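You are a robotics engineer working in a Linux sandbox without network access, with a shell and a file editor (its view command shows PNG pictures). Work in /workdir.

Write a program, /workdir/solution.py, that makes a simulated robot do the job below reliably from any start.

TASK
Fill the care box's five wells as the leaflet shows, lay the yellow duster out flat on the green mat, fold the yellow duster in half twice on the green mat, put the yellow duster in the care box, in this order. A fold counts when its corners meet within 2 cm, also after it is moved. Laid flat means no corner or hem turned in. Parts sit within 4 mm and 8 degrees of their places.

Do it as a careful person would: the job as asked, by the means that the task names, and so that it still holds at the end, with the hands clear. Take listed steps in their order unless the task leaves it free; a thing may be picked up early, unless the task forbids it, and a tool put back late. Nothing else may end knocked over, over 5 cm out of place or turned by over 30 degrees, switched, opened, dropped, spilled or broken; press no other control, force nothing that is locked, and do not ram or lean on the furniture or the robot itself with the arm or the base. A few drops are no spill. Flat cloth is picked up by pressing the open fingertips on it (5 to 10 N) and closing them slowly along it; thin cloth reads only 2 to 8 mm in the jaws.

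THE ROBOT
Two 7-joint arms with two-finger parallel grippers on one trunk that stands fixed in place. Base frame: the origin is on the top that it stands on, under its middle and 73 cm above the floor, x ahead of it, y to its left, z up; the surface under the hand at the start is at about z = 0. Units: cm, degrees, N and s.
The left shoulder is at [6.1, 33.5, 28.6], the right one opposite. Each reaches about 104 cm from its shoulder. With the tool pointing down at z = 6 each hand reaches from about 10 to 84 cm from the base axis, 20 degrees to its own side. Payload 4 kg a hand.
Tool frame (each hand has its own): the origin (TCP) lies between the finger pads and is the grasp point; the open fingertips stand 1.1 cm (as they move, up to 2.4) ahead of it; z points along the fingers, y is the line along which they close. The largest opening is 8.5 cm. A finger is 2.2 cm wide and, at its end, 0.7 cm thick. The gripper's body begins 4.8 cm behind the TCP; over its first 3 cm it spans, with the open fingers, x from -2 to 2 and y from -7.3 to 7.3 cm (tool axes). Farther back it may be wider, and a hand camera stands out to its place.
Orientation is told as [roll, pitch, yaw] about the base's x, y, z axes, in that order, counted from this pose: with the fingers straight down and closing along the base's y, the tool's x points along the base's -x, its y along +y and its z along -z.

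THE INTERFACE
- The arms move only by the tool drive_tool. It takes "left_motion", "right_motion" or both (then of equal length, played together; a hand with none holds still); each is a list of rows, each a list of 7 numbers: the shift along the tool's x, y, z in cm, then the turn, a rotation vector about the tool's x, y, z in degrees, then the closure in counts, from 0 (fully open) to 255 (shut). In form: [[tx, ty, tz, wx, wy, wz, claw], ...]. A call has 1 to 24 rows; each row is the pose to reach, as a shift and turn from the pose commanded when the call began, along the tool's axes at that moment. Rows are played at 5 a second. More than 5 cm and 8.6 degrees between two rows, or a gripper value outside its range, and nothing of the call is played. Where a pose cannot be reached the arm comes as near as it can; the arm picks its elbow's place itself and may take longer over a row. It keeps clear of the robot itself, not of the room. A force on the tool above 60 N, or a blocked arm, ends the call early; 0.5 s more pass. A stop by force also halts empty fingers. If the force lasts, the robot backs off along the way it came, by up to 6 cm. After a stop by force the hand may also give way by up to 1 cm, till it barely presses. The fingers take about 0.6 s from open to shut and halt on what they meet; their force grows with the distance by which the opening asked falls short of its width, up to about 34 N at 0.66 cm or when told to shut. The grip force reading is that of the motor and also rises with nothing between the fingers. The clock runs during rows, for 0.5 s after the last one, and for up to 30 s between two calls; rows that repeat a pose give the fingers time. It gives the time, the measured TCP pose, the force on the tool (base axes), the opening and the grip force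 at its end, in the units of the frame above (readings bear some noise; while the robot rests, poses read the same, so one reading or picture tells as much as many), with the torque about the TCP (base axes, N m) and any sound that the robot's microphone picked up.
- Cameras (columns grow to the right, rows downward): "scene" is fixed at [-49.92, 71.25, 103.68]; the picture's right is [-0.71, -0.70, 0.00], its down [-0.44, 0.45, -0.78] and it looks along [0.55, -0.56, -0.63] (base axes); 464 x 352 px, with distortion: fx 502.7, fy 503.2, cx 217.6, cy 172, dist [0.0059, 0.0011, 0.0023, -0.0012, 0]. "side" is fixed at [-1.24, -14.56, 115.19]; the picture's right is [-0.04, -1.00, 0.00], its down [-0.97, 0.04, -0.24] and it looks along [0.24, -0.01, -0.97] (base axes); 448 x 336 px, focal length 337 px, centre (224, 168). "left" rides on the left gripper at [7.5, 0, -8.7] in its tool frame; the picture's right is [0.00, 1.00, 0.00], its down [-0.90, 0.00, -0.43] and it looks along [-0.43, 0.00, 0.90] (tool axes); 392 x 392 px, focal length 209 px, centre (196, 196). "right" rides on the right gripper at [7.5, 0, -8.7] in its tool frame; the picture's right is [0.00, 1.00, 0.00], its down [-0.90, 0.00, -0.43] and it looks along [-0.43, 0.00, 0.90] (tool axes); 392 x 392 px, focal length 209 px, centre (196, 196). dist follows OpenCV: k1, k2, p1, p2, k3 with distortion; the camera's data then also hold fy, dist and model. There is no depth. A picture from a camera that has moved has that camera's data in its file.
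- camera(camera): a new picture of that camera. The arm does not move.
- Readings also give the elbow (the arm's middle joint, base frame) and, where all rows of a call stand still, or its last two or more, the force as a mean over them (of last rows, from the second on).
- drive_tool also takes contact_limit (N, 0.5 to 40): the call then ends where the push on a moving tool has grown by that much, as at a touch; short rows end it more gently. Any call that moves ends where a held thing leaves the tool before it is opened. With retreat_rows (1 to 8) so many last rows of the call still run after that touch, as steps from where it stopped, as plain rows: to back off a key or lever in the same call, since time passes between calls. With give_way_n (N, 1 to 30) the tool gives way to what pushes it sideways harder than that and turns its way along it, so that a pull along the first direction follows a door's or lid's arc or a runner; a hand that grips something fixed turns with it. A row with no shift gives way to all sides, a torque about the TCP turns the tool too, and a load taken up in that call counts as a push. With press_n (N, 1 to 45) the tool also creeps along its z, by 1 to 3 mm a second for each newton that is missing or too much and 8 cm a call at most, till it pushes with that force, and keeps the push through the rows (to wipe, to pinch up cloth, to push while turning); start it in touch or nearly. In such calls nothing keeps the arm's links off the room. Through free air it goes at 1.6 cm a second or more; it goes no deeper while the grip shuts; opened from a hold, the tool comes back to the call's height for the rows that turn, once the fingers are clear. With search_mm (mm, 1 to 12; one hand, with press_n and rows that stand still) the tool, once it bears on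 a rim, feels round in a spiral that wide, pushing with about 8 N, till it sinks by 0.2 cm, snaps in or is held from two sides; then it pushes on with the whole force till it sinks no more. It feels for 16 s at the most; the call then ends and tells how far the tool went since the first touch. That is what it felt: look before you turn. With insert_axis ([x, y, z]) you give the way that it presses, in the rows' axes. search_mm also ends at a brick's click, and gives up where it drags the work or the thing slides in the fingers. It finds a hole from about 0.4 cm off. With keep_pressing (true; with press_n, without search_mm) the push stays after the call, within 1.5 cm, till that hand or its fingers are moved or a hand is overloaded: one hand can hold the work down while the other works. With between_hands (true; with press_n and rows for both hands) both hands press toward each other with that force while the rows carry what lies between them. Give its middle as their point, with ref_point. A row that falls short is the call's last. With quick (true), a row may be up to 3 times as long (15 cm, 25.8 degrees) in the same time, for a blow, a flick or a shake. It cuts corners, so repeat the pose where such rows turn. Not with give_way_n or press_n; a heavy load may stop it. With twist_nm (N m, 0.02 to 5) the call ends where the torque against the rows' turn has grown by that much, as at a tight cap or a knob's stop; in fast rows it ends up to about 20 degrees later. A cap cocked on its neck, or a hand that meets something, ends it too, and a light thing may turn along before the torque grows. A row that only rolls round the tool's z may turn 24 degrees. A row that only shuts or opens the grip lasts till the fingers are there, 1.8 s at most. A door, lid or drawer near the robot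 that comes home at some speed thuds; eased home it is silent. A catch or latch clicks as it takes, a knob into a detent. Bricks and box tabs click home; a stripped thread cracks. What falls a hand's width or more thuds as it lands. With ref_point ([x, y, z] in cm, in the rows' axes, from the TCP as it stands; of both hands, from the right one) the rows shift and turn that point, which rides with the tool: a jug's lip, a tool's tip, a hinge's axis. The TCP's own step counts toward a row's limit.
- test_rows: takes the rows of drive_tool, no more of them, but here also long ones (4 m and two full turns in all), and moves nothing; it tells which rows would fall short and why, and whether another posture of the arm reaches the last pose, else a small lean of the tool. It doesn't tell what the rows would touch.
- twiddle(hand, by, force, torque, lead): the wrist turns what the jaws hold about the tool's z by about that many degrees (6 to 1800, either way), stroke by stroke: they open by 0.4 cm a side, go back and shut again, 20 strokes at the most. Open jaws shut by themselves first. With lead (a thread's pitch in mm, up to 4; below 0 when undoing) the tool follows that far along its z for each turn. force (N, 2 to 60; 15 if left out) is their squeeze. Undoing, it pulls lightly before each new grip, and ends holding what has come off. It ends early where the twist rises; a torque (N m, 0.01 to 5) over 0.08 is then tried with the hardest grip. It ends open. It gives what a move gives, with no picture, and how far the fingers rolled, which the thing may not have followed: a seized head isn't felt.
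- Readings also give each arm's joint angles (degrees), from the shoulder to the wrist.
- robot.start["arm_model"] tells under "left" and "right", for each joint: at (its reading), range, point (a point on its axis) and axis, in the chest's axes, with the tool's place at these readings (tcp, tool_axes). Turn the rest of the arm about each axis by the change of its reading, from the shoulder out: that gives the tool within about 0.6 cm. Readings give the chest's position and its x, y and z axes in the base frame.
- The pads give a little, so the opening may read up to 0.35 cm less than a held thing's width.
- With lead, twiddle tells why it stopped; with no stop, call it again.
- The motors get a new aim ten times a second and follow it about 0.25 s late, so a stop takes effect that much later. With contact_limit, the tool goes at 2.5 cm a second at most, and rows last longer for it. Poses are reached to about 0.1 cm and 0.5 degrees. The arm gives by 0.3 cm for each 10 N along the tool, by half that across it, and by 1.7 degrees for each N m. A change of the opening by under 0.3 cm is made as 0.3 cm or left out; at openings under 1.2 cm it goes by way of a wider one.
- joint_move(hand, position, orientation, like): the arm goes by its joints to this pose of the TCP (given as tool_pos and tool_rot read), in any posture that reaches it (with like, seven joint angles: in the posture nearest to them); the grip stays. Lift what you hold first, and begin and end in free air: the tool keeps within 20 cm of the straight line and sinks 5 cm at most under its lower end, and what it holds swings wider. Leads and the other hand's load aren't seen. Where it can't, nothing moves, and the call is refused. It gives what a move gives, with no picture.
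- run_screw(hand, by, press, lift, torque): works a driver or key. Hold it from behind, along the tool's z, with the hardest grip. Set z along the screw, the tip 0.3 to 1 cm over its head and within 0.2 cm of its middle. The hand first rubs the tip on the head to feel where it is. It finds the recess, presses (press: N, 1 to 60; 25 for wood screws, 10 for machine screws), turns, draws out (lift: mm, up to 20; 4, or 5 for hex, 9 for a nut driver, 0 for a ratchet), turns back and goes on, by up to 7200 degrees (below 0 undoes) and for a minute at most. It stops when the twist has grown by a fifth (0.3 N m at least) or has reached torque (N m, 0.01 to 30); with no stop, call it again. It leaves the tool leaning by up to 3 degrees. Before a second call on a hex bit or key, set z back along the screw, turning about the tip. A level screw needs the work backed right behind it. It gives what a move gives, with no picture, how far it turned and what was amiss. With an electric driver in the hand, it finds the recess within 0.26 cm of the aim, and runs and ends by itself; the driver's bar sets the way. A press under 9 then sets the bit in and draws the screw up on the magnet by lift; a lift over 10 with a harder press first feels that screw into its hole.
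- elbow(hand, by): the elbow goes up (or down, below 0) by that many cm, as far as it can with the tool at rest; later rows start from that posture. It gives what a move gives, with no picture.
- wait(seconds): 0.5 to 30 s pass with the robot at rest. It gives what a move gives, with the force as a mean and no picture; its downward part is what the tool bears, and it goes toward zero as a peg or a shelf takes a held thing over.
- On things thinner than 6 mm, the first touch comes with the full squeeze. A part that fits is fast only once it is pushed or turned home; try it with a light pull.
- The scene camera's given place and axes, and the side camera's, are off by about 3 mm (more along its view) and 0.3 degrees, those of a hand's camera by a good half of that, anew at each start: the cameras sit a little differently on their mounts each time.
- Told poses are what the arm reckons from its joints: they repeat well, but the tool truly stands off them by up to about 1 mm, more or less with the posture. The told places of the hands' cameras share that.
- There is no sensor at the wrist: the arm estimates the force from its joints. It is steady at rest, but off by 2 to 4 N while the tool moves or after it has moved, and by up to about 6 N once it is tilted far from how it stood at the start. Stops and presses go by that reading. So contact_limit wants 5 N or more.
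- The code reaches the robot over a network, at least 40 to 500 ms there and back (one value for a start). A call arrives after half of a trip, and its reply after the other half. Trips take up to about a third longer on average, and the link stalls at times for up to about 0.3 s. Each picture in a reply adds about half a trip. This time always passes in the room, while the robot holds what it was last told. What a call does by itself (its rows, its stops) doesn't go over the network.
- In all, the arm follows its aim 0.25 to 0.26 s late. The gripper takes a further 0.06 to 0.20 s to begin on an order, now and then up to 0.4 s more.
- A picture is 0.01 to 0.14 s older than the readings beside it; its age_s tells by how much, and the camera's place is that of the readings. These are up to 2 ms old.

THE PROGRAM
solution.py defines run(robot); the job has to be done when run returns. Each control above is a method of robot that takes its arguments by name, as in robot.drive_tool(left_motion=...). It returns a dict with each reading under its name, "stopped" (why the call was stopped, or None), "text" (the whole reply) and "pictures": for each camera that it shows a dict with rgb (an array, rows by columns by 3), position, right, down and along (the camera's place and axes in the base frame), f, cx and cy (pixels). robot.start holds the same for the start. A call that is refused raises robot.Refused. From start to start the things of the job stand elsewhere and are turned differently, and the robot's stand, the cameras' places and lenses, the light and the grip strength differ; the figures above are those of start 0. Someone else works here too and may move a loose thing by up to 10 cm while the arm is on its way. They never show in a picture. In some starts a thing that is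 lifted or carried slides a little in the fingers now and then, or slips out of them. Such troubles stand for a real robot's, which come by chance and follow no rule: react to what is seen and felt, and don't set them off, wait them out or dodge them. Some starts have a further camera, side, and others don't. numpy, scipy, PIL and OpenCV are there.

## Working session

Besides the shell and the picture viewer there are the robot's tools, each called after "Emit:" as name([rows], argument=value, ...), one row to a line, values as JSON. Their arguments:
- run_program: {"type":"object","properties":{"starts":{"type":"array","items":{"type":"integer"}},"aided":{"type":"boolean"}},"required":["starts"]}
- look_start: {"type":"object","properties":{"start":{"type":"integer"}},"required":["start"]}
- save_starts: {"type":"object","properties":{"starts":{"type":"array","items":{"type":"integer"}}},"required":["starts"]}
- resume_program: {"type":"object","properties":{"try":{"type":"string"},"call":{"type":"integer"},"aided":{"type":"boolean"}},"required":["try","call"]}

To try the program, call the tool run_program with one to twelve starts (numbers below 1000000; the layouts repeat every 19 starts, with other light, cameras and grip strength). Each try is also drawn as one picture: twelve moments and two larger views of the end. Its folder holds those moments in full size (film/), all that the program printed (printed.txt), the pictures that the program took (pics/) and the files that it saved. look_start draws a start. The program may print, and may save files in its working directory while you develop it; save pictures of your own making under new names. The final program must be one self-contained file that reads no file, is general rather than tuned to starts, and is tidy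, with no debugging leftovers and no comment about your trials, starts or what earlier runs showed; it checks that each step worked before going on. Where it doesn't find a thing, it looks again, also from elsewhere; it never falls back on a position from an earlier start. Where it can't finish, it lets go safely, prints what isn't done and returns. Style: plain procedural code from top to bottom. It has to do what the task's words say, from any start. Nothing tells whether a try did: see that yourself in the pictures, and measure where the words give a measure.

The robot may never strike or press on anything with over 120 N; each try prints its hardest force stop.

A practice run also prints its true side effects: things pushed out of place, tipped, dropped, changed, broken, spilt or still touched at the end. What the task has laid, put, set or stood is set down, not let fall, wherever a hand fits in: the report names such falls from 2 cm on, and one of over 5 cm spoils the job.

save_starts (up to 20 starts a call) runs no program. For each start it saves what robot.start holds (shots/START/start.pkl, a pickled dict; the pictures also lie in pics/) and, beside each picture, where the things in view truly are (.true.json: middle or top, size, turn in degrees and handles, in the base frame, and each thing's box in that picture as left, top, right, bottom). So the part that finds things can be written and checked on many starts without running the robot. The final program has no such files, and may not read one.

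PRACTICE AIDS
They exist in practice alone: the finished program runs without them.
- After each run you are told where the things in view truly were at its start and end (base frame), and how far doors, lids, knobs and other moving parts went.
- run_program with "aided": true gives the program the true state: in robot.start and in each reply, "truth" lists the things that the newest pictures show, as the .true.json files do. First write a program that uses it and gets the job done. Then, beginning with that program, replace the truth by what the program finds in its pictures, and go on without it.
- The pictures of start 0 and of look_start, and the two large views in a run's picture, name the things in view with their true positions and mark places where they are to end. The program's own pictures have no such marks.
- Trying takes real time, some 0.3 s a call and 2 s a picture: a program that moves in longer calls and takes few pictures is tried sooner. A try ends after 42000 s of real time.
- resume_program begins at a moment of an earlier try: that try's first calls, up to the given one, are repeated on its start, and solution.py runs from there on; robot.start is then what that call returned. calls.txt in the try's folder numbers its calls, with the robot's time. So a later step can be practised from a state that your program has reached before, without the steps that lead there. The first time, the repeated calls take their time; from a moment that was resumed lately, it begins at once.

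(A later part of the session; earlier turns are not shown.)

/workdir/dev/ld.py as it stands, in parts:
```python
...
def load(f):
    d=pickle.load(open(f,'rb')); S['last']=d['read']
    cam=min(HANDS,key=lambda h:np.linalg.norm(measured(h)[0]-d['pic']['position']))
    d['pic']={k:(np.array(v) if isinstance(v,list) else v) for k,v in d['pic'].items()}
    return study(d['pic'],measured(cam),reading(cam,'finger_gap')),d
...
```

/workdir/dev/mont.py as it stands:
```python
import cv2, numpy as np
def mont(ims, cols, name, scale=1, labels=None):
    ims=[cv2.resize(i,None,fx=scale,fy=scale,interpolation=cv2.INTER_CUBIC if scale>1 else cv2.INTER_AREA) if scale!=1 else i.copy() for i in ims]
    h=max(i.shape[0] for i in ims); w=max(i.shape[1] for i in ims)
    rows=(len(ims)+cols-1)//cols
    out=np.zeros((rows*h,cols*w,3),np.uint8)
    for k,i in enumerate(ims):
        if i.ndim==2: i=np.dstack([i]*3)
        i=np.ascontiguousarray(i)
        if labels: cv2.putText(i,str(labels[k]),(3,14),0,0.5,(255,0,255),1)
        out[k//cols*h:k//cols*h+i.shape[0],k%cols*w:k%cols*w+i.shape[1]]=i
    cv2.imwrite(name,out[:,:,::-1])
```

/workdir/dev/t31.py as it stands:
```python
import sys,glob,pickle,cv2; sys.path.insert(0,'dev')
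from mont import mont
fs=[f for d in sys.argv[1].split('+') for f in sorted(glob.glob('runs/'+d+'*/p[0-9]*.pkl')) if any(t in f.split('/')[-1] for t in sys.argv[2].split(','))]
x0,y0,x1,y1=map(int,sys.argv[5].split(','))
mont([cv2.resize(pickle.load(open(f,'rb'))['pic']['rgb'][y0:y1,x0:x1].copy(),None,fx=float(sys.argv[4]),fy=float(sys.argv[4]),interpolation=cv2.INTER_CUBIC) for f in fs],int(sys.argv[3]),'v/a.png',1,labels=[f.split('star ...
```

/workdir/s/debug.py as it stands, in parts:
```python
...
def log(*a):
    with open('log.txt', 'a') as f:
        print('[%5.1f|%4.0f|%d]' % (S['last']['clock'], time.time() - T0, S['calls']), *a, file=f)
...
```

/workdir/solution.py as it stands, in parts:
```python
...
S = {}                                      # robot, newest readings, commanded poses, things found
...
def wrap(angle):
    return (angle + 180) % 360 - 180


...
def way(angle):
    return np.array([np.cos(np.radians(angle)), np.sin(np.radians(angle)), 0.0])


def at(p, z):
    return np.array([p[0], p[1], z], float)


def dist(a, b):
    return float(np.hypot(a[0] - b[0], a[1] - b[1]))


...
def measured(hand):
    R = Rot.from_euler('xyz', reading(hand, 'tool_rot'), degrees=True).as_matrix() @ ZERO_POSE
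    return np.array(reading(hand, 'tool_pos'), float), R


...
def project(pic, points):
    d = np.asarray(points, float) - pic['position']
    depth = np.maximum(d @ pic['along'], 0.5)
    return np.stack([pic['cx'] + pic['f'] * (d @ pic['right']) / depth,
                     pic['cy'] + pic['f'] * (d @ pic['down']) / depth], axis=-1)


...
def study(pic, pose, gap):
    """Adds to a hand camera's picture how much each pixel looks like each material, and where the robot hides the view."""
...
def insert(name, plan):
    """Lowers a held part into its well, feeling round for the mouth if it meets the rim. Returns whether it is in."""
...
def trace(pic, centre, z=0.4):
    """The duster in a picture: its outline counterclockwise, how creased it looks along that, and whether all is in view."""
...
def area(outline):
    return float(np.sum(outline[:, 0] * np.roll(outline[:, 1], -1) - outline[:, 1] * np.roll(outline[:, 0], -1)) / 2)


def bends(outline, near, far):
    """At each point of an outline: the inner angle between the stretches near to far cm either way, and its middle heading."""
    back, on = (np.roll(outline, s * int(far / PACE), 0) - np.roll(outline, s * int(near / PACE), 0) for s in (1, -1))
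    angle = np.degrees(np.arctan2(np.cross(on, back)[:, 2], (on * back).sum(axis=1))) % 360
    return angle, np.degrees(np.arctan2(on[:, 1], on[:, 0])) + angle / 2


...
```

```bash
cd /workdir; cat > dev/t51.py <<'E'
import sys,glob,re,ast,numpy as np
# per own corner: cut (outline) and z along the spreading
for pat in sys.argv[1].split('+'):
  for d in sorted(glob.glob('runs/'+pat+'*'),key=lambda d:int(d.split('start')[1])):
    out=[]; C=None; t0=0
    for l in open(d+'/log.txt'):
        m=re.search(r'\] (\w+) duster (\[\[.*\]\])',l)
        if m: C=np.array(ast.literal_eval(m.group(2))); tag=m.group(1)
        m=re.search(r'LAY span (\S+) to (\d+)',l)
        if m: out.append('L'+m.group(2))
        if 'UNROLL' in l: out.append('U')
        if 'SLIDE' in l: out.append('SL')
        if 'RESULT flat' in l: out.append('FLAT@'+l.split('|')[1].strip()+'\n     ')
        m=re.search(r'\] area (\d+) sides, cuts \[(.*?)\] \[(.*?)\]',l)
        if m and C is not None and tag in('op','smooth'):
            a=int(m.group(1)); cuts=list(map(float,m.group(3).split()))
            if a<860: out.append(str(a)); continue
            c=C.mean(axis=0); o=[int(np.argmax((C-c)[:,:2]@v)) for v in ([1,1],[-1,1],[-1,-1],[1,-1])]
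            bad=['%s%d:%.1f/z%.1f'%('FL NL NR FR'.split()[k],o[k],cuts[k],C[o[k],2]) for k in range(4) if cuts[k]>=1.0]
            out.append(('s' if tag=='smooth' else '')+str(a)+('('+' '.join(bad)+')' if bad else ''))
    print(pat,d.split('start')[1],' '.join(out))
E
python3 dev/t51.py 045+046+047+051+056
```

```text
045 57 485 L180 629 L180 958 s987 SL s981 FLAT@2082
     
045 58 360 L0 614 L0 959 s987 FLAT@1778
     
045 59 330 L0 864(FL0:1.8/z0.3 NR2:1.0/z0.4) L180 936(NL3:1.9/z0.3 NR2:1.3/z0.5) s964 FLAT@1989
      259 250 L0 424 L0 467 L180 292 L180 702 L0 330 L180 465 L0 857 L180 942 s949 FLAT@6838
      257
045 60 278 L0 396 L180 681 L0 820 L180 828 L0 926 s960 FLAT@3242
      247 300 L0 423 L180 456 L0 881 L180 899 L0 935(NL0:1.0/z0.3) s966 FLAT@6715
      245
045 61 434 L0 937(NR0:1.7/z0.3 FR3:1.2/z0.3) s942(NR0:1.3/z0.3 FR3:1.0/z0.3) U s943(NR0:1.4/z0.3 FR3:1.0/z0.3) s959 FLAT@1826
      263 456 L0 640 L180 913(FL3:1.0/z1.4) s951 L0 901(FL3:1.6/z0.5 FR0:1.6/z0.3) L180 927 s972 FLAT@5032
     
045 62 411 L180 452 L0 880(FL0:2.3/z0.5 NL3:1.5/z0.3 NR2:1.4/z1.6) L0 912 s971 FLAT@3153
      384 265 L180 308 L0 383 L180 431 275 L180 419 L0 542 L0 556 L0 887(NL1:1.4/z1.6)
045 63 368 L180 443 L0 902(FL0:1.4/z0.3 NL3:2.2/z1.4) L180 957(NL3:1.0/z1.2 FR1:1.1/z1.3) s963 FLAT@2782
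     
045 64 323 L180 368 L0 820 L0 928 s959 FLAT@3054
      L180 882 L0 958 s968 FLAT@4399
      L180 879 L0 926(NR3:1.0/z0.4) s968 FLAT@5530
      319 L0 433 L0 438 L0 706 L180 934(NL2:1.3/z0.5) s961 FLAT@7943
     
045 65 296 L180 404 L180 723 L180 922(NL3:1.1/z0.3 NR2:1.3/z0.3) L0 950 s975 FLAT@3065
      266 280 L180 312 L0 713 L180 964 s983 FLAT@6264
      268 445 L0 798
045 66 343 L180 666 L180 871(FR3:2.5/z1.8) L180 328 L180 328 L0 481 L180 889 L0 967(FL3:1.1/z0.3 FR2:1.1/z0.3) s992 FLAT@4426
     
045 67 416 L180 720 L0 952 s978 FLAT@2232
     
045 68 456 L180 537 L0 945(FR3:1.3/z0.3) s971 U s971 s973 FLAT@2076
      265 331 L0 956 s982 SL s979 FLAT@4443
      L180 549 L180 857 L0 962 s966 SL s971 FLAT@6008
     
046 69 493 L180 657 L180 789 L0 941(FR0:1.4/z0.4) s953(FR0:1.0/z0.3) U s953(FR0:1.0/z0.3) s965(FR0:1.1/z0.2) U s963(FR0:1.1/z0.2) s967(FR0:1.0/z0.2) L180 928(NR1:1.1/z0.3 FR0:1.0/z0.4) s973 FLAT@2629
     
046 70 389 L180 552 L180 932(FR3:2.2/z0.3) s977(FR3:2.1/z0.3) U s975(FR3:2.2/z0.3) s975(FR3:2.1/z0.3) U s917(FL2:1.3/z0.3 NR0:1.3/z0.3 FR3:3.7/z0.3) s919(FL2:1.2/z0.4 NR0:1.1/z0.1 FR3:3.5/z0.3) L180 948(FL3:2.4/z0.3 NR1:1.8/z0.3) s986(FL3:2.2/z0.3) U s990(FL3:2.4/z0.3) s986(FL3:2.0/z0.3 NR1:1.2/z0.1) U s935(FL3:2.2/z0.3 NR1:1.2/z0.1) L180 960(NL3:3.0/z0.3) s978(NL3:2.6/z0.4) U s983(NL3:2.3/z0.3 FR1:1.1/z0.8) s982(NL3:2.4/z0.4) U s920(NL3:2.6/z0.4 NR2:1.5/z0.1 FR1:3.6/z0.9) L180 936(FL1:1.8/z1.2 NR3:2.1/z0.3) s983(NR3:2.3/z0.1) U s987 FLAT@3929
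     
046 71 524 L0 886(FL1:3.3/z0.3 NR3:1.2/z0.3) L180 956(FL1:1.2/z1.4 NR3:1.5/z0.3) s979(NR3:1.0/z0.1) U s981 SL s963 s983 SL s952 FLAT@1813
     
046 72 413 L0 556 L0 795 L0 952 s985 FLAT@2323
     
046 73 381 L180 545 L180 823 L0 878 L180 875(NL3:1.9/z2.4) L0 844 L180 944(NL3:1.1/z3.0) s980 FLAT@3076
     
046 74 330 L180 521 L0 945(FL0:1.4/z0.3 NL3:1.1/z0.3) s991 FLAT@1661
     
046 75 447 L0 552 L180 886(NL1:1.2/z0.3 FR3:1.1/z0.3) L0 926(FL2:1.1/z0.3 NR0:1.4/z0.3) s978(NR0:1.0/z0.3) U s985(NR0:1.3/z0.3) s991 SL s986 FLAT@2071
     
046 76 331 L180 401 L0 555 L180 867 L0 944 s955(FL3:1.0/z0.3) U s958(FL3:1.1/z0.3) s956(FL3:1.1/z0.3) U s956(FL3:1.1/z0.3) s956(FL3:1.1/z0.3) L0 833 L180 792 L180 948(NL3:1.0/z0.3) s957 FLAT@4199
     
046 77 566 L0 876 L180 951(NL1:1.8/z0.3) s979 FLAT@2098
     
046 78 339 L0 399 L180 913(FR2:1.2/z1.0) s967 s976 SL s952 FLAT@1789
     
046 79 315 L180 482 L180 739 L0 942(NL1:2.5/z0.3 NR0:1.2/z0.3) s994 FLAT@2098
     
046 80 531 L0 548 L180 904(FL2:1.1/z0.3) L0 974(NL1:1.1/z1.1) s984(NL1:1.0/z1.2) U s989 s992 SL s994 FLAT@2246
     
047 81 381 L180 628 L180 825 L180 853 L180 925(NL3:1.1/z0.4) s977 FLAT@2224
      L180 377 L180 693 L180 935(NL1:1.0/z0.3) s968 SL s953 FLAT@4620
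     
047 82 454 L0 505 L180 929 s958 FLAT@1513
      L0 472 L180 938 s965 FLAT@3629
     
047 83 330 L180 436 L180 814 L180 931(FL3:1.3/z1.4) s967(FL3:1.1/z1.4) U s966(FL3:1.2/z1.4) s974 FLAT@2205
      L180 921(FL3:1.1/z1.3) s974 FLAT@2864
      L180 437 L0 483 L180 413 L180 469 L0 912(FL0:2.1/z1.2 NL3:2.4/z1.4 FR1:1.0/z0.4) s947(FL0:1.6/z0.3 NL3:2.3/z1.3) U s955(NL3:2.1/z0.9) s977(NL3:1.3/z1.5) U s973(NL3:1.3/z1.4) s974(NL3:1.0/z2.1) L180 901
047 84 376 L180 476 L0 813 L180 930(FL3:1.7/z0.3 NL2:1.0/z2.1) s975 FLAT@2505
     
047 85 402 L180 823 L180 858 L0 929(FL2:1.1/z0.3 FR3:1.6/z0.3) s945 SL s947 FLAT@1909
      L180 423 L0 487 L180 415 L0 787 L180 927(NL1:1.6/z2.7) s955 U s959(NL1:1.2/z1.5) s961 FLAT@4122
     
047 86 392 L180 457 L0 910(FL1:3.8/z0.3) s936(FL1:4.3/z0.3) U s934(FL1:4.5/z0.3) s942(FL1:4.2/z0.3) U s941(FL1:4.3/z0.3) s938(FL1:4.2/z0.3) L180 946(FL1:1.2/z2.2 NL2:1.0/z0.3) s974 FLAT@2442
     
047 87 407 L0 799 L0 941 s967 SL s972 FLAT@1506
      L180 352 L180 470 L180 858 L0 952(FR0:1.1/z0.3) s960 SL s966 FLAT@3804
     
047 88 446 L180 597 L0 691 L180 950(NR2:1.4/z0.5) s982 FLAT@1911
     
047 89 515 L0 764 L180 939(NL0:1.0/z0.3 NR3:3.1/z1.1) s968(NR3:3.0/z0.4) U s967(NR3:3.2/z0.3) s966(NR3:3.3/z0.4) U s971(NR3:3.4/z0.3) s972(NR3:3.2/z0.3) L0 935(FL1:1.4/z0.3 NR3:3.2/z0.5) s972(NR3:3.1/z0.5) U s972(NR3:3.3/z0.4) s965(NR3:3.0/z0.5) U s969(NR3:3.1/z0.4) s967(NR3:3.0/z0.4) L180 943(NL1:1.2/z0.3 FR3:3.3/z0.6) s971(FR3:3.1/z0.5) U s974(FR3:3.3/z0.4) s966(FR3:3.0/z0.4) U s967(FR3:3.3/z0.5) s970(FR3:3.0/z0.4) L0 956(FL2:1.6/z0.1 FR3:1.9/z0.3) s979(FR3:1.5/z0.3) U s980(FR3:1.7/z0.3) s989(FR3:1.3/z0.3) U s988(FR3:1.3/z0.3) s982(FR3:1.2/z0.3) L180 963(NL1:1.2/z0.5) s986 FLAT@5287
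     
047 90 180 L180 347 L0 897(FR3:1.1/z0.3) L180 964 s983 FLAT@1930
      L180 476 L0 485 L180 952 s981 FLAT@4406
     
047 91 362 L180 577 L180 955(FL3:2.1/z0.3 NL2:1.1/z0.3) s978(FL3:1.6/z0.3) U s980(FL3:1.6/z0.3) s986(FL3:1.5/z0.3) U s985(FL3:1.5/z0.3) s990(FL3:1.4/z0.3) L0 967(NL3:1.7/z0.3) s982(NL3:1.4/z0.3) U s984(NL3:1.4/z0.3) s990(NL3:1.6/z0.3) U s986(NL3:1.6/z0.3) s989(NL3:1.6/z0.3) L0 962(NR3:1.5/z0.3 FR2:1.3/z0.3) s971(NR3:1.4/z0.3) U s982(NR3:1.6/z0.3) s976(NR3:1.4/z0.3) U s973(NR3:1.4/z0.3) s978(NR3:1.4/z0.3) L0 932(NR3:1.9/z0.3) s977(NR3:1.6/z0.3) U s978(NR3:1.7/z0.3) s979(NR3:1.5/z0.3) U s977(NR3:1.5/z0.3) s975(NR3:1.4/z0.3) L0 852 L180 975(NR3:1.2/z0.3) s987 FLAT@5197
     
047 92 378 L180 427 L0 939(NR2:1.0/z0.3 FR1:1.1/z0.6) s976 FLAT@1533
      L180 952(NR2:1.1/z0.3) s984 FLAT@2777
     
051 93 606 L180 748 L180 948 s963 SL s965 FLAT@1107
      355 L180 454 L0 940 s964 FLAT@3333
     
051 94 401 L180 634 L180 890 L0 951 s976 SL s977 FLAT@1358
      268 311 L0 363 L180 335 L0 505 L180 735 L0 834 L180 946 s961
051 95 491 L180 858 L180 945 s996 FLAT@1121
      279 282 L0 312 L180 651 L0 897(NL3:2.0/z2.3) L180 965(NL3:1.1/z2.0 FR1:1.0/z0.7) s978(NL3:1.0/z1.6) U s984(NL3:1.1/z1.8) s991 FLAT@3875
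     
051 96 520 L180 684 L180 863(FL3:2.6/z0.3) L180 940(NL3:1.7/z0.3) s975 FLAT@1365
      212 L0 328 L180 804 L180 954 s972 SL s951 FLAT@3925
      L180 503 L0 687 L180 881(FR0:2.2/z0.7) L180 935(FR1:1.6/z0.3) s967(FR1:1.5/z0.3) U s968(FR1:1.4/z0.3) s963(FR1:1.4/z0.3) U s973(FR1:1.4/z0.3) s973(FR1:1.5/z0.3)
051 97 383 L0 384 L180 700 L180 875 L0 916(NL3:1.0/z2.2) s980 FLAT@1372
      309 L0 348 L180 430 L0 583 L180 881(FR0:1.2/z1.1) L0 859 L180 947(FL3:1.7/z2.4) s967(FL3:1.5/z2.4) U s970(FL3:1.8/z1.3) s975(FL3:1.1/z1.7) U s981(FL3:1.3/z1.4) s984(FL3:1.0/z1.9) L0 952(NL3:1.0/z2.0 FR1:1.8/z0.9) s977(FR1:1.3/z1.2) U s980(FR1:1.5/z0.7) s983 FLAT@5544
     
051 98 328 L180 417 L0 844 L180 920(NR3:1.0/z0.3) s968 FLAT@1221
      392 L0 375 L180 469 L0 418 L0 638 L180 887(FL1:2.0/z0.3) L0 804 L180 948(NR0:1.1/z0.3) s971(NL3:1.3/z0.3) U s968(NL3:1.5/z0.3) s978(NL3:1.4/z0.3) U s975(NL3:1.5/z0.3) s972(NL3:1.4/z0.3)
051 99 379 L0 601 L180 934 s986 SL s987 FLAT@1099
      252 129 L0 247 L180 307 L0 307 318 L180 585 L0 925(FL1:1.3/z0.3 NR3:2.0/z2.6 FR0:1.7/z0.3) s987(NR3:1.2/z2.4) U s986(NR3:1.2/z2.4) s977(NR3:1.2/z2.4) U s976(NR3:1.6/z1.7) s989(NR3:1.6/z2.0)
051 100 420 L180 790 L180 881(FR3:2.4/z0.8) L180 941(NR1:1.2/z0.3 FR0:1.1/z1.0) s968(NR1:2.7/z0.3) U s970(NR1:3.1/z0.3) s982(NR1:3.2/z0.3) U s978(NR1:3.2/z0.3) s972(NR1:3.1/z0.3) L180 941(NL3:1.6/z0.3 FR1:2.4/z0.5) s964(NL3:1.0/z0.3 FR1:2.1/z0.3) U s979(NL3:1.0/z0.3 FR1:2.1/z0.3) s985(FR1:2.0/z0.3) U s995(FR1:1.9/z0.3) s994(FR1:2.2/z0.3) L180 962(FL1:2.1/z0.3) s1000(FL1:1.1/z1.3) SL s988(FL1:1.2/z1.2) s996 SL s987 FLAT@3295
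     
051 101 315 L180 379 L0 435 L0 826 L180 935(NR0:1.3/z0.3 FR3:1.4/z3.4) s969(FR3:1.0/z3.4) U s967 FLAT@2141
      268 270 L180 420 L0 849 L180 937(NR3:1.5/z0.3) s976 FLAT@4789
      L180 457
051 102 366 L180 790 L180 949 s958 FLAT@952
      236 257 L180 378 L0 563 L180 899(FR1:1.6/z2.2) L180 925(FL1:1.6/z2.2) s973 FLAT@3667
     
051 103 337 L180 359 L0 944(FL0:1.2/z0.4 NL3:1.1/z0.3) s956(FL0:1.0/z0.3) U s955(FL0:1.1/z0.3) s968 SL s978 FLAT@1264
      244 394 L0 416 L180 454 L0 507 L180 570 L180 626 L0 970 s983 SL s984 FLAT@5083
     
051 104 378 L180 708 L0 914 s976 SL s983 FLAT@1132
      302 L0 475 L180 796 L0 963(FR3:1.1/z0.3) s988 SL s987 FLAT@3782
     
056 105 482 L180 510 L0 952(FL1:1.0/z0.6 NR3:1.8/z0.3) s976(NR3:1.6/z0.3) U s972(NR3:1.5/z0.3) s980(NR3:1.6/z0.3) U s976(NR3:1.6/z0.3) s985(NR3:1.4/z0.3)
056 106 419 L180 577 L0 731 L180 937(NL3:2.9/z0.3 FR1:1.7/z1.6) s983(NL3:2.4/z0.3) U s981(NL3:2.6/z0.3) s973(NL3:2.4/z0.3) U s973(NL3:2.4/z0.3) s977(NL3:2.3/z0.3)
056 107 410 L180 568 L0 880(FL1:1.5/z0.3) L180 931(NR3:1.1/z0.5) s992 SL s988 FLAT@1968
     
056 108 364 L180 540 L180 940 s966 SL s961 FLAT@1471
     
056 109 390 L0 945 s975 FLAT@862
     
056 110 486 L180 738 L0 943 s964 SL s966 FLAT@1434
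     
056 111 279 L180 414 L0 813
056 112 313 L180 444 L0 904(FL0:1.1/z0.8 NL3:1.5/z2.1 NR2:1.0/z0.3 FR1:1.4/z1.4) L180 915(FR1:1.6/z1.5) s962(FR1:1.1/z1.5) U s975(FR1:1.3/z1.4) s971(FR1:1.0/z1.5) U s971(FR1:1.2/z1.3) s976(FR1:1.2/z1.3)
056 113 371 L0 604 L0 840 L180 933(FR2:1.2/z0.3) s972 FLAT@1826
     
056 114 491 L180 611 L180 884(FL3:1.8/z0.3 NR1:4.3/z1.5 FR0:1.2/z0.3) L0 912(NR1:1.5/z0.3) s966(NR1:1.2/z0.3) U s967(NR1:1.2/z0.3) s979(NR1:1.3/z0.3) U s980(NR1:1.2/z0.3) s974(NR1:1.3/z0.3)
056 115 474 L180 685 L180 923 s967 FLAT@1278
     
056 116 375 L0 349 L180 952(FL1:1.2/z1.6) s970 FLAT@1301
     
```

```bash
cd /workdir; for n in 75 78 79 80 77 70; do echo == $n; sed -n '/RESULT fold1/,/RESULT fold2/p' runs/046_start$n/log.txt | grep -E "pinched|GAPS" | cut -c1-100;  done; for d in runs/046* runs/051* runs/045* runs/056*; do awk -v d=$d '/RESULT flat/{f=1} f&&/pinched/{s=s" "$0; gsub(/\[ *[0-9.]+\| *[0-9]+\|[0-9]+\] pinched/,"",s)} /RESULT fold2/{print d, s, $NF; s=""; f=0}' $d/log.txt | sed -E 's/gap [0-9.]+ F [0-9]+/|/g'; done; python3 dev/t31.py 056_start115+056_start113+056_start110 arch,ridge_r 5 1.3 60,60,332,392
```

```text
== 75
[471.9|2409|249] pinched [0.0] [0.0] gap 4.4 F 6
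[481.8|2501|253] pinched [0.24] [0.24] gap 4.7 F 8
[491.1|2592|257] pinched [0.33] [0.33] gap 5.0 F 8
[504.6|2735|261] pinched [0.69] [0.36] gap 5.3 F 8
[519.3|2908|266] GAPS [0.36, 0.33]
== 78
[412.9|2072|230] pinched [0.0] [0.0] gap 4.4 F 6
[425.2|2184|234] pinched [0.8] [0.24] gap 4.7 F 8
[434.1|2276|238] pinched [0.32] [0.32] gap 5.0 F 8
[446.6|2430|242] pinched [0.51] [0.32] gap 5.3 F 8
[460.8|2645|247] GAPS [0.32, 0.32]
== 79
[464.1|2417|245] pinched [0.31] [0.31] gap 4.4 F 6
[477.6|2550|249] pinched [0.55] [0.53] gap 4.7 F 8
[496.7|2759|254] GAPS [0.53, 1.15]
[500.9|2810|257] GAPS [0.53, 1.2]
[505.4|2867|260] GAPS [0.53, 0.43]
[511.3|2946|263] GAPS [0.53, 0.41]
== 80
[515.0|2609|267] pinched [0.32] [0.32] gap 4.4 F 6
[527.7|2723|271] pinched [0.48] [0.48] gap 4.7 F 8
[550.4|2964|276] GAPS [0.48, 0.64]
[556.5|3038|279] GAPS [0.48, 0.6]
== 77
[548.9|2396|301] pinched [0.54] [0.37] gap 4.4 F 6
[559.4|2506|306] GAPS [0.37, 0.88]
[564.1|2556|309] GAPS [0.37, 0.71]
[569.9|2630|312] GAPS [0.37, 0.54]
== 70
[941.0|4262|501] pinched [0.56] [0.56] gap 4.4 F 6
[946.7|4349|506] GAPS [0.56, 0.59]
[954.1|4458|509] GAPS [0.56, 0.36]
runs/046_start69   [0.24, 0.24] [0.24, 0.24] |  [0.49] [0.49] | 3.8]
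runs/046_start70   [0.23, 0.23] [0.23, 0.23] |  [0.56] [0.56] | 2.5]
runs/046_start71   [0.24, 0.45] [0.24, 0.24] |  [0.49] [0.45] | 1.5]
runs/046_start72   [0.51, 0.61] [0.25, 0.25] |  [0.65] [0.65] | 1.4]
runs/046_start73   [0.23, 0.23] [0.23, 0.23] |  [0.53] [0.53] | 2.5]
runs/046_start74   [0.43, 0.43] [0.24, 0.24] |  [0.55] [0.55] | 2.7]
runs/046_start75   [0.24, 0.24] [0.24, 0.24] |  [0.0] [0.0] |  [0.24] [0.24] |  [0.33] [0.33] |  [0.69] [0.36] | 20.2]
runs/046_start76   [0.23, 0.23] [0.23, 0.23] |  [0.49] [0.49] | 1.2]
runs/046_start77   [0.24, 0.24] [0.24, 0.24] |  [0.54] [0.37] | 2.3]
runs/046_start78   [0.24, 0.24] [0.24, 0.24] |  [0.0] [0.0] |  [0.8] [0.24] |  [0.32] [0.32] |  [0.51] [0.32] | 16.7]
runs/046_start79   [0.24, 0.6] [0.24, 0.24] |  [0.31] [0.31] |  [0.55] [0.53] | 2.5]
runs/046_start80   [0.32, 0.24] [0.24, 0.24] |  [0.32] [0.32] |  [0.48] [0.48] | 1.8]
runs/051_start100   [0.26, 0.26] [0.26, 0.26] |  [0.32] [0.32] | 5.0]
runs/051_start101   [0.44, 0.24] [0.24, 0.24] |  [0.32] [0.32] | 2.8]
runs/051_start102   [0.24, 0.49] [0.24, 0.24] |  [0.35] [0.35] | 6.2]
runs/051_start102   [0.32, 0.43] [0.24, 0.24] |  [0.68] [0.49] | 4.0]
runs/051_start103   [0.25, 0.58] [0.25, 0.25] |  [0.36] [0.36] | 1.3]
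runs/051_start104   [0.48, 0.52] [0.24, 0.24] |  [0.32] [0.32] | 2.3]
runs/051_start104   [0.44, 0.56] [0.24, 0.24] |  [0.36] [0.36] | 2.0]
runs/051_start93   [0.26, 0.26] [0.26, 0.26] |  [0.51] [0.51] | 1.7]
runs/051_start93   [0.32, 0.51] [0.29, 0.26] |  [0.7] [0.26] | 13.3]
runs/051_start94   [0.45, 0.61] [0.24, 0.24] |  [0.4] [0.35] | 7.0]
runs/051_start95   [0.24, 0.24] [0.24, 0.24] |  [1.03] [0.97] | 5.1]
runs/051_start95   [0.24, 0.24] [0.24, 0.24] |  [0.29] [0.29] | 4.2]
runs/051_start96   [0.24, 0.38] [0.24, 0.24] |  [0.77] [0.56] | 3.8]
runs/051_start97   [0.44, 0.37] [0.23, 0.23] |  [0.37] [0.37] | 3.8]
runs/051_start97   [0.23, 0.28] [0.23, 0.28] |  [0.48] [0.44] | 4.0]
runs/051_start98   [0.44, 0.44] [0.24, 0.24] |  [0.36] [0.36] | 2.1]
runs/051_start99   [0.24, 0.24] [0.24, 0.24] |  [0.28] [0.28] | 4.1]
runs/045_start57   [0.24, 0.24] [0.24, 0.24] |  [0.51] [0.51] | 5.2]
runs/045_start58   [0.55, 0.25] [0.25, 0.25] |  [0.6] [0.35] | 1.9]
runs/045_start59   [0.24, 0.52] [0.24, 0.24] |  [0.52] [0.52] | 2.3]
runs/045_start59   [0.28, 0.48] [0.28, 0.24] |  [0.4] [0.4] | 3.0]
runs/045_start60   [0.24, 0.24] [0.24, 0.24] |  [0.56] [0.48] | 2.7]
runs/045_start60   [0.24, 0.24] [0.24, 0.24] |  [0.15] [0.15] |  [0.28] [0.28] |  [0.32] [0.32] |  [0.32] [0.32] | 24.9]
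runs/045_start61   [0.24, 0.24] [0.24, 0.24] |  [0.48] [0.44] | 4.6]
runs/045_start61   [0.48, 0.51] [0.24, 0.24] |  [0.54] [0.37] | 4.3]
runs/045_start62   [0.35, 0.53] [0.24, 0.24] |  [0.56] [0.49] | 23.3]
runs/045_start63   [0.47, 0.61] [0.25, 0.25] |  [0.68] [0.51] | 2.8]
runs/045_start64   [0.25, 0.28] [0.25, 0.28] |  [0.28, 0.33] [0.2, 0.28] |  [0.25, 0.53] [0.25, 0.25] |  [0.25, 0.35] [0.25, 0.25] |  [0.28, 0.33] [0.25, 0.28] |  [0.28, 0.25] [0.28, 0.25] |  [0.25, 0.25] [0.25, 0.25] |  [0.33] [0.33] | 27.6]
runs/045_start64   [0.25, 0.35] [0.25, 0.25] |  [0.4] [0.4] | 1.8]
runs/045_start65   [0.25, 0.59] [0.25, 0.25] |  [0.56] [0.53] | 1.7]
runs/045_start65   [0.25, 0.59] [0.25, 0.25] |  [0.59] [0.4] | 10.9]
runs/045_start66   [0.24, 0.24] [0.24, 0.24] |  [0.53] [0.53] | 1.7]
runs/045_start67   [0.23, 0.57] [0.23, 0.23] |  [0.36] [0.36] | 2.1]
runs/045_start68   [0.39, 0.44] [0.23, 0.23] |  [0.31] [0.31] |  [0.47] [0.47] | 10.2]
runs/045_start68   [0.23, 0.36] [0.23, 0.23] |  [0.23, 0.31] [0.23, 0.29] |  [0.29, 0.29] [0.23, 0.23] |  [0.31, 0.44] [0.31, 0.23] |  [0.23, 0.44] [0.23, 0.23] |  [0.31] [0.31] |  [0.47] [0.47] | 2.1]
runs/056_start107   [0.25, 0.25] [0.25, 0.25] |  [0.07] [0.05] |  [0.35] [0.33] |  [0.45] [0.33] |  [0.6] [0.28] | 6.4]
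runs/056_start108   [0.23, 0.23] [0.23, 0.23] |  [0.32] [0.32] |  [0.32] [0.32] |  [0.32] [0.32] |  [0.32] [0.32] | 2.3]
runs/056_start109   [0.26, 0.61] [0.26, 0.26] |  [0.67] [0.35] | 1.6]
runs/056_start110   [0.22, 0.55] [0.22, 0.22] |  [0.22] [0.22] |  [0.55] [0.37] | 1.0]
runs/056_start113   [0.52, 0.52] [0.23, 0.23] |  [0.47] [0.47] | 1.3]
runs/056_start115   [0.52, 0.65] [0.23, 0.23] |  [0.49] [0.43] | 24.8]
runs/056_start116   [0.25, 0.25] [0.25, 0.25] |  [0.53] [0.47] | 3.7]
```

View /workdir/v/a.png

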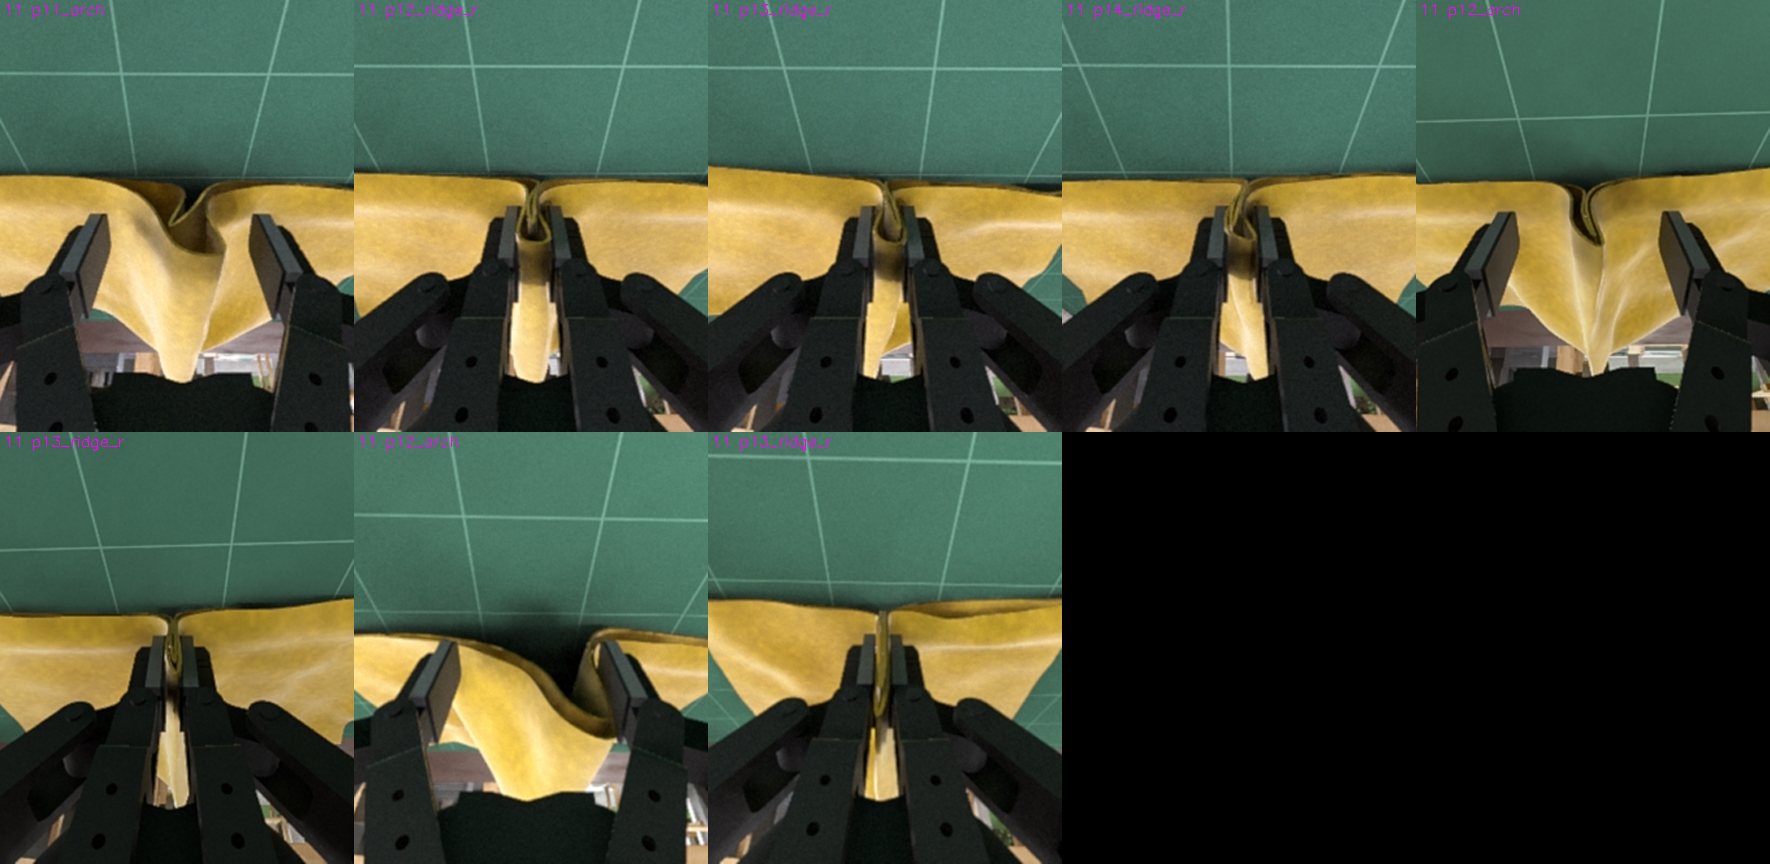

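```bash
cd /workdir; cat > dev/t52.py <<'E'
import sys,glob,pickle,cv2; sys.path.insert(0,'dev'); sys.path.insert(0,'.')
from mont import mont
from solution import *
ims=[];lab=[]
for spec in sys.argv[1].split('+'):
    run,n,k=spec.split(':'); k=int(k)
    for f in sorted(glob.glob('runs/%s_start%s/p[0-9]*.pkl'%(run,n)))[:int(sys.argv[2])]:
        D=pickle.load(open(f,'rb')); t=[t for t in D['truth'] or [] if 'duster' in t['name']]
        if not t or not any(s in f for s in('heap','op','smooth')): continue
        c=np.array(t[0]['own_corners'][k]); st=np.arange(-6,6,0.06)
        P=np.stack(np.meshgrid(c[0]-st,c[1]-st,[c[2]],indexing='ij'),-1)[:,:,0]
        im=cv2.remap(D['pic']['rgb'],*(project(D['pic'],P)-.5).astype(np.float32).transpose(2,0,1),cv2.INTER_CUBIC); cv2.circle(im,(100,100),2,(255,0,0),-1)
        ims.append(im); lab.append(n+' '+f.split('/')[-1][:-4]+' z%.1f'%c[2])
    while len(ims)%int(sys.argv[2]): ims.append(np.zeros((200,200,3),np.uint8)); lab.append('')
mont(ims,int(sys.argv[2]),'v/a.png',1,labels=lab)
E
python3 dev/t52.py 056:105:3+056:106:3+056:112:1+056:114:1+047:89:3+047:91:3 8
```

```text
(no output)
```

View /workdir/v/a.png

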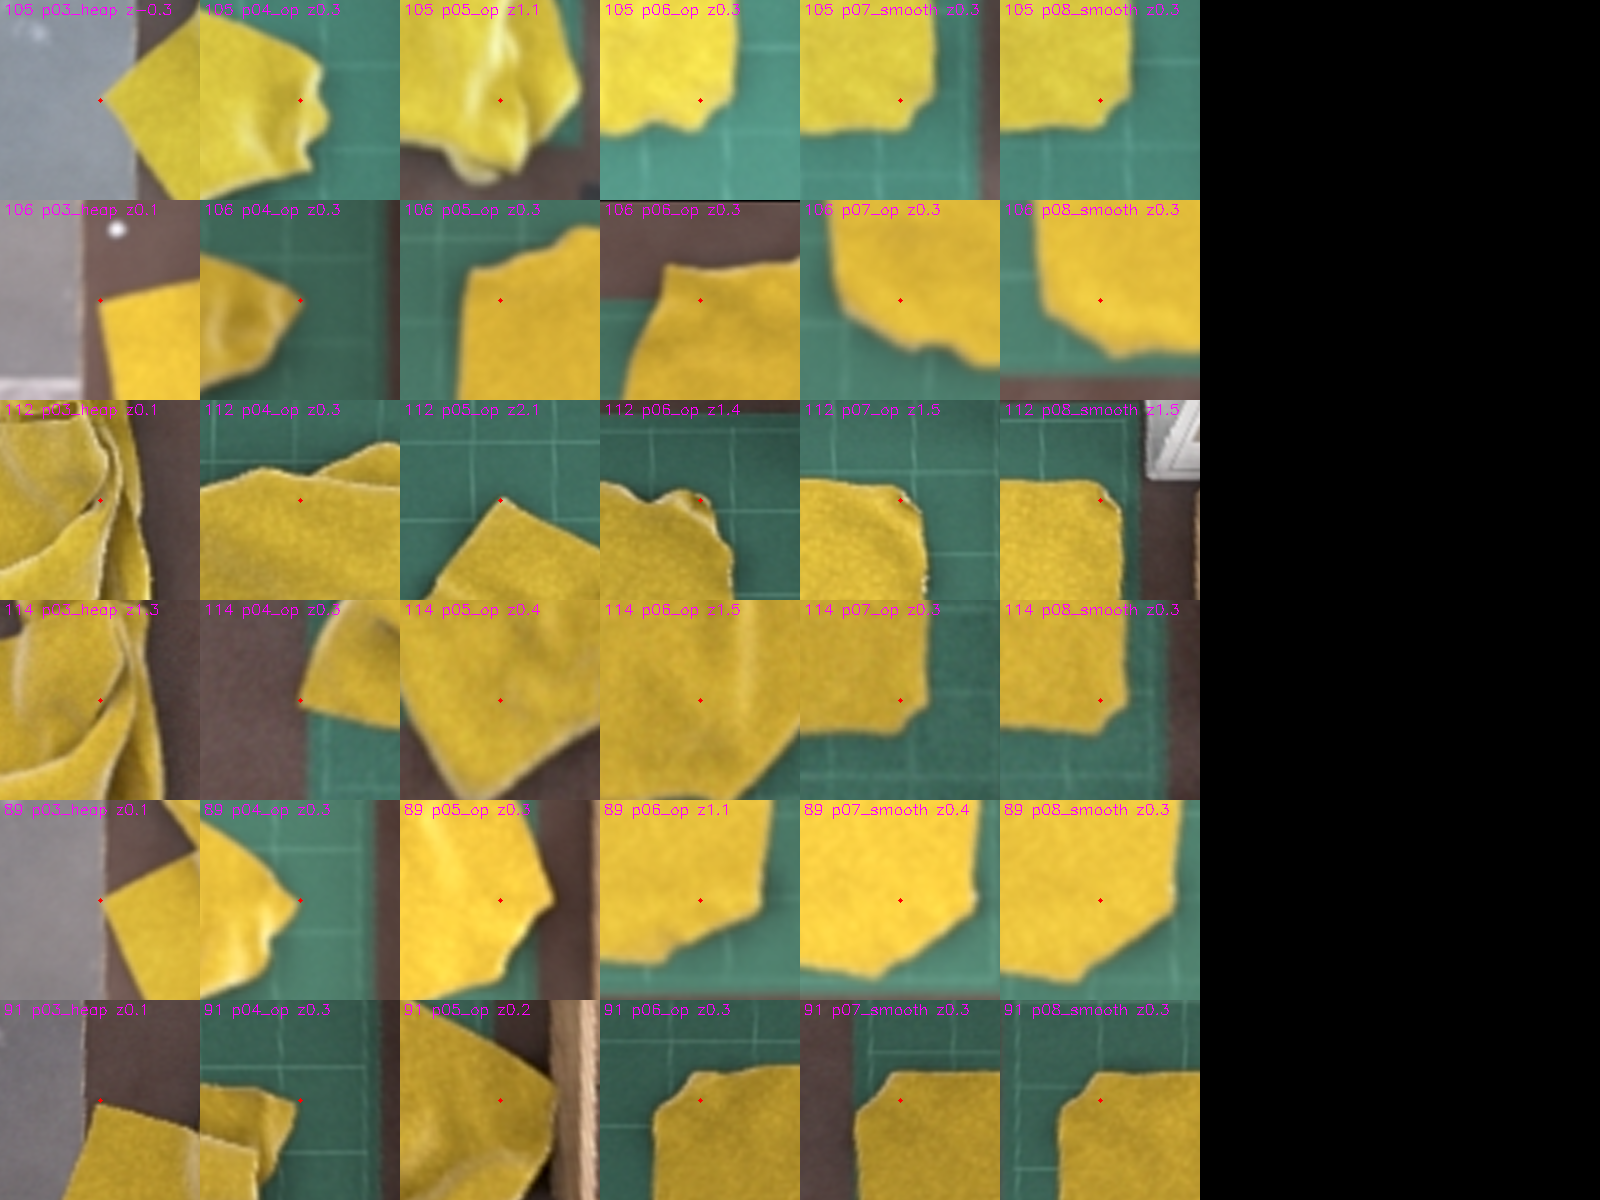

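```bash
cd /workdir; cat > dev/t53.py <<'E'
import sys,glob,re,ast,pickle; sys.path.insert(0,'.')
from solution import *
import solution as so
def shape(f,c):
    D=pickle.load(open(f,'rb')); rd=D['read']; pic=D['pic']; S['last']=rd
    h='left' if np.linalg.norm(pic['position']-rd['left_tool_pos'])<13 else 'right'
    sh=trace(study(pic,measured(h),rd[h+'_finger_gap']),c); return sh and sh['outline']
def inside(o,p): return cv2.pointPolygonTest(o[:,:2].astype(np.float32),(float(p[0]),float(p[1])),True)
R=[]
for pat in sys.argv[1].split('+'):
  for d in sorted(glob.glob('runs/'+pat+'*'),key=lambda d:int(d.split('start')[1])):
    P={}
    for f in sorted(glob.glob(d+'/p[0-9]*.pkl')):
        if re.search('_(heap|op|smooth|fold1|fold2|stow).pkl',f): P[round(pickle.load(open(f,'rb'))['read']['clock'],1)]=f
    ev=[]; G=None; pin=[]
    for l in open(d+'/log.txt'):
        m=re.search(r'\[ *([\d.]+)\|.*\] (heap|op|smooth|fold1|fold2|stow) duster (\[\[.*\]\])',l)
        if m:
            t=float(m.group(1)); f=P[min(P,key=lambda k:abs(k-t))]; C=np.array(ast.literal_eval(m.group(3)))
            ev.append(dict(tag=m.group(2),C=C,o=shape(f,C.mean(0)),G=G if pin else None,pin=pin)); pin=[]
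        m=re.search(r'GRIPS (.*) cost \S+ spin \S+ (.*)',l)
        if m: G=[(np.array(list(map(float,p.split()))),int(y)) for p,y in zip(re.findall(r'\[(.*?)\]',m.group(1)),re.findall(r'\((-?\d+),',m.group(2)))]
        m=re.search(r'pinched .* gap (\S+) F',l)
        if m: pin.append(float(m.group(1)))
    for i in range(1,len(ev)):
        a,b=ev[i-1],ev[i]
        if b['tag']!='op' or not b['G'] or a['o'] is None or b['o'] is None: continue
        for p,yaw in b['G']:
            k=int(np.argmin([dist(p,c) for c in a['C']])); c=a['C'][k]
            if dist(p,c)>5.5 or inside(a['o'],c)>0.6: continue
            j=int(np.argmin(np.linalg.norm(a['o'][:,:2]-c[:2],axis=1))); ang,inw=(v[j] for v in bends(a['o'],0.75,3))
            cl=way(yaw-90); v=at(c-p,0); across=abs(v@cl); side=abs(v@way(yaw))
            nxt=next((e for e in ev[i:] if e['tag']=='smooth'),None)
            R.append((pat,d.split('start')[1],k,len(b['G']),b['pin'][0],len(b['pin']),area(a['o']),ang,abs(wrap(2*(yaw-90-inw)))/2,across,side,inside(b['o'],b['C'][k]),b['C'][k][2],inside(nxt['o'],nxt['C'][k]) if nxt else np.nan,nxt['C'][k][2] if nxt else np.nan))
pickle.dump(R,open('dev/t53.pkl','wb')); print(len(R))
E
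time python3 dev/t53.py 045+046+047+051+056; cat > dev/t54.py <<'E'
import pickle,numpy as np
R=pickle.load(open('dev/t53.pkl','rb')); A=np.array([r[2:] for r in R],float)
k,nh,gap,npin,ar,ang,ori,across,side,in1,z1,in2,z2=A.T
bad=(in1>0.7)&(in2>0.7); b1=in1>0.7; curl=(z2>1.2)
def tab(name,x,edges):
    print(name)
    for a,b in zip(edges,edges[1:]):
        m=(x>=a)&(x<b)
        if m.sum(): print('  %5.1f-%5.1f n=%3d tucked after %.2f stays %.2f curl %.2f'%(a,b,m.sum(),b1[m].mean(),bad[m].mean(),curl[m].mean()))
tab('hands',nh,[1,2,3]); tab('k',k,[0,1,2,3,4]); tab('gap',gap,[2,3.2,3.9,5]); tab('area',ar,[0,400,550,700,860,1000]); tab('angle',ang,[0,65,80,100,130,360]); tab('closing vs bisector',ori,[0,15,30,45,60,75,91])
tab('across',across,[0,1,1.5,2,2.5,3,3.5,6]); tab('side',side,[0,.5,1,1.5,2,2.5,3,6])
for r,b in zip(R,bad):
    if b: print(r[:4],np.round(r[4:],1))
E
python3 dev/t54.py
```

```text
462
hands
    1.0-  2.0 n= 35 tucked after 0.06 stays 0.03 curl 0.06
    2.0-  3.0 n=427 tucked after 0.07 stays 0.01 curl 0.05
k
    0.0-  1.0 n=124 tucked after 0.04 stays 0.00 curl 0.02
    1.0-  2.0 n=113 tucked after 0.08 stays 0.03 curl 0.04
    2.0-  3.0 n=110 tucked after 0.05 stays 0.00 curl 0.01
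    3.0-  4.0 n=115 tucked after 0.10 stays 0.01 curl 0.13
gap
    2.0-  3.2 n= 95 tucked after 0.11 stays 0.01 curl 0.07
    3.2-  3.9 n= 35 tucked after 0.06 stays 0.03 curl 0.06
    3.9-  5.0 n=332 tucked after 0.05 stays 0.01 curl 0.05
area
    0.0-400.0 n=118 tucked after 0.07 stays 0.01 curl 0.07
  400.0-550.0 n=122 tucked after 0.11 stays 0.02 curl 0.07
  550.0-700.0 n= 49 tucked after 0.02 stays 0.00 curl 0.02
  700.0-860.0 n= 81 tucked after 0.04 stays 0.00 curl 0.04
  860.0-1000.0 n= 92 tucked after 0.04 stays 0.00 curl 0.04
angle
    0.0- 65.0 n= 13 tucked after 0.15 stays 0.00 curl 0.00
   65.0- 80.0 n= 26 tucked after 0.08 stays 0.00 curl 0.04
   80.0-100.0 n=323 tucked after 0.04 stays 0.01 curl 0.03
  100.0-130.0 n= 79 tucked after 0.09 stays 0.01 curl 0.09
  130.0-360.0 n= 21 tucked after 0.24 stays 0.05 curl 0.24
closing vs bisector
    0.0- 15.0 n= 35 tucked after 0.09 stays 0.00 curl 0.11
   15.0- 30.0 n= 27 tucked after 0.19 stays 0.04 curl 0.04
   30.0- 45.0 n=157 tucked after 0.06 stays 0.01 curl 0.07
   45.0- 60.0 n=187 tucked after 0.05 stays 0.01 curl 0.03
   60.0- 75.0 n= 31 tucked after 0.03 stays 0.00 curl 0.06
   75.0- 91.0 n= 25 tucked after 0.08 stays 0.00 curl 0.04
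across
    0.0-  1.0 n= 50 tucked after 0.06 stays 0.02 curl 0.04
    1.0-  1.5 n= 58 tucked after 0.05 stays 0.00 curl 0.10
    1.5-  2.0 n=109 tucked after 0.08 stays 0.00 curl 0.06
    2.0-  2.5 n=156 tucked after 0.03 stays 0.02 curl 0.02
    2.5-  3.0 n= 55 tucked after 0.11 stays 0.00 curl 0.07
    3.0-  3.5 n= 18 tucked after 0.06 stays 0.00 curl 0.06
    3.5-  6.0 n= 16 tucked after 0.19 stays 0.00 curl 0.06
side
    0.0-  0.5 n= 17 tucked after 0.18 stays 0.00 curl 0.00
    0.5-  1.0 n= 20 tucked after 0.10 stays 0.00 curl 0.25
    1.0-  1.5 n= 34 tucked after 0.09 stays 0.00 curl 0.09
    1.5-  2.0 n=121 tucked after 0.05 stays 0.01 curl 0.05
    2.0-  2.5 n=164 tucked after 0.05 stays 0.01 curl 0.04
    2.5-  3.0 n= 57 tucked after 0.05 stays 0.02 curl 0.02
    3.0-  6.0 n= 49 tucked after 0.10 stays 0.00 curl 0.06
('047', '86', 1, 2) [2.800e+00 1.000e+00 4.565e+02 1.544e+02 1.550e+01 7.000e-01 2.400e+00
 1.800e+00 3.000e-01 1.600e+00 3.000e-01]
('051', '96', 1, 2) [4.200e+00 1.000e+00 4.723e+02 9.000e+01 4.600e+01 2.100e+00 1.900e+00
 1.300e+00 1.000e+00 9.000e-01 3.000e-01]
('056', '105', 3, 1) [  3.6   1.  300.  102.7  41.8   2.4   2.8   0.9   0.3   0.9   0.3]
('056', '114', 1, 2) [4.200e+00 1.000e+00 4.911e+02 8.110e+01 4.860e+01 2.200e+00 2.300e+00
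 4.200e+00 4.000e-01 9.000e-01 3.000e-01]
real	0m40.416s
user	0m36.199s
sys	0m4.233s
```

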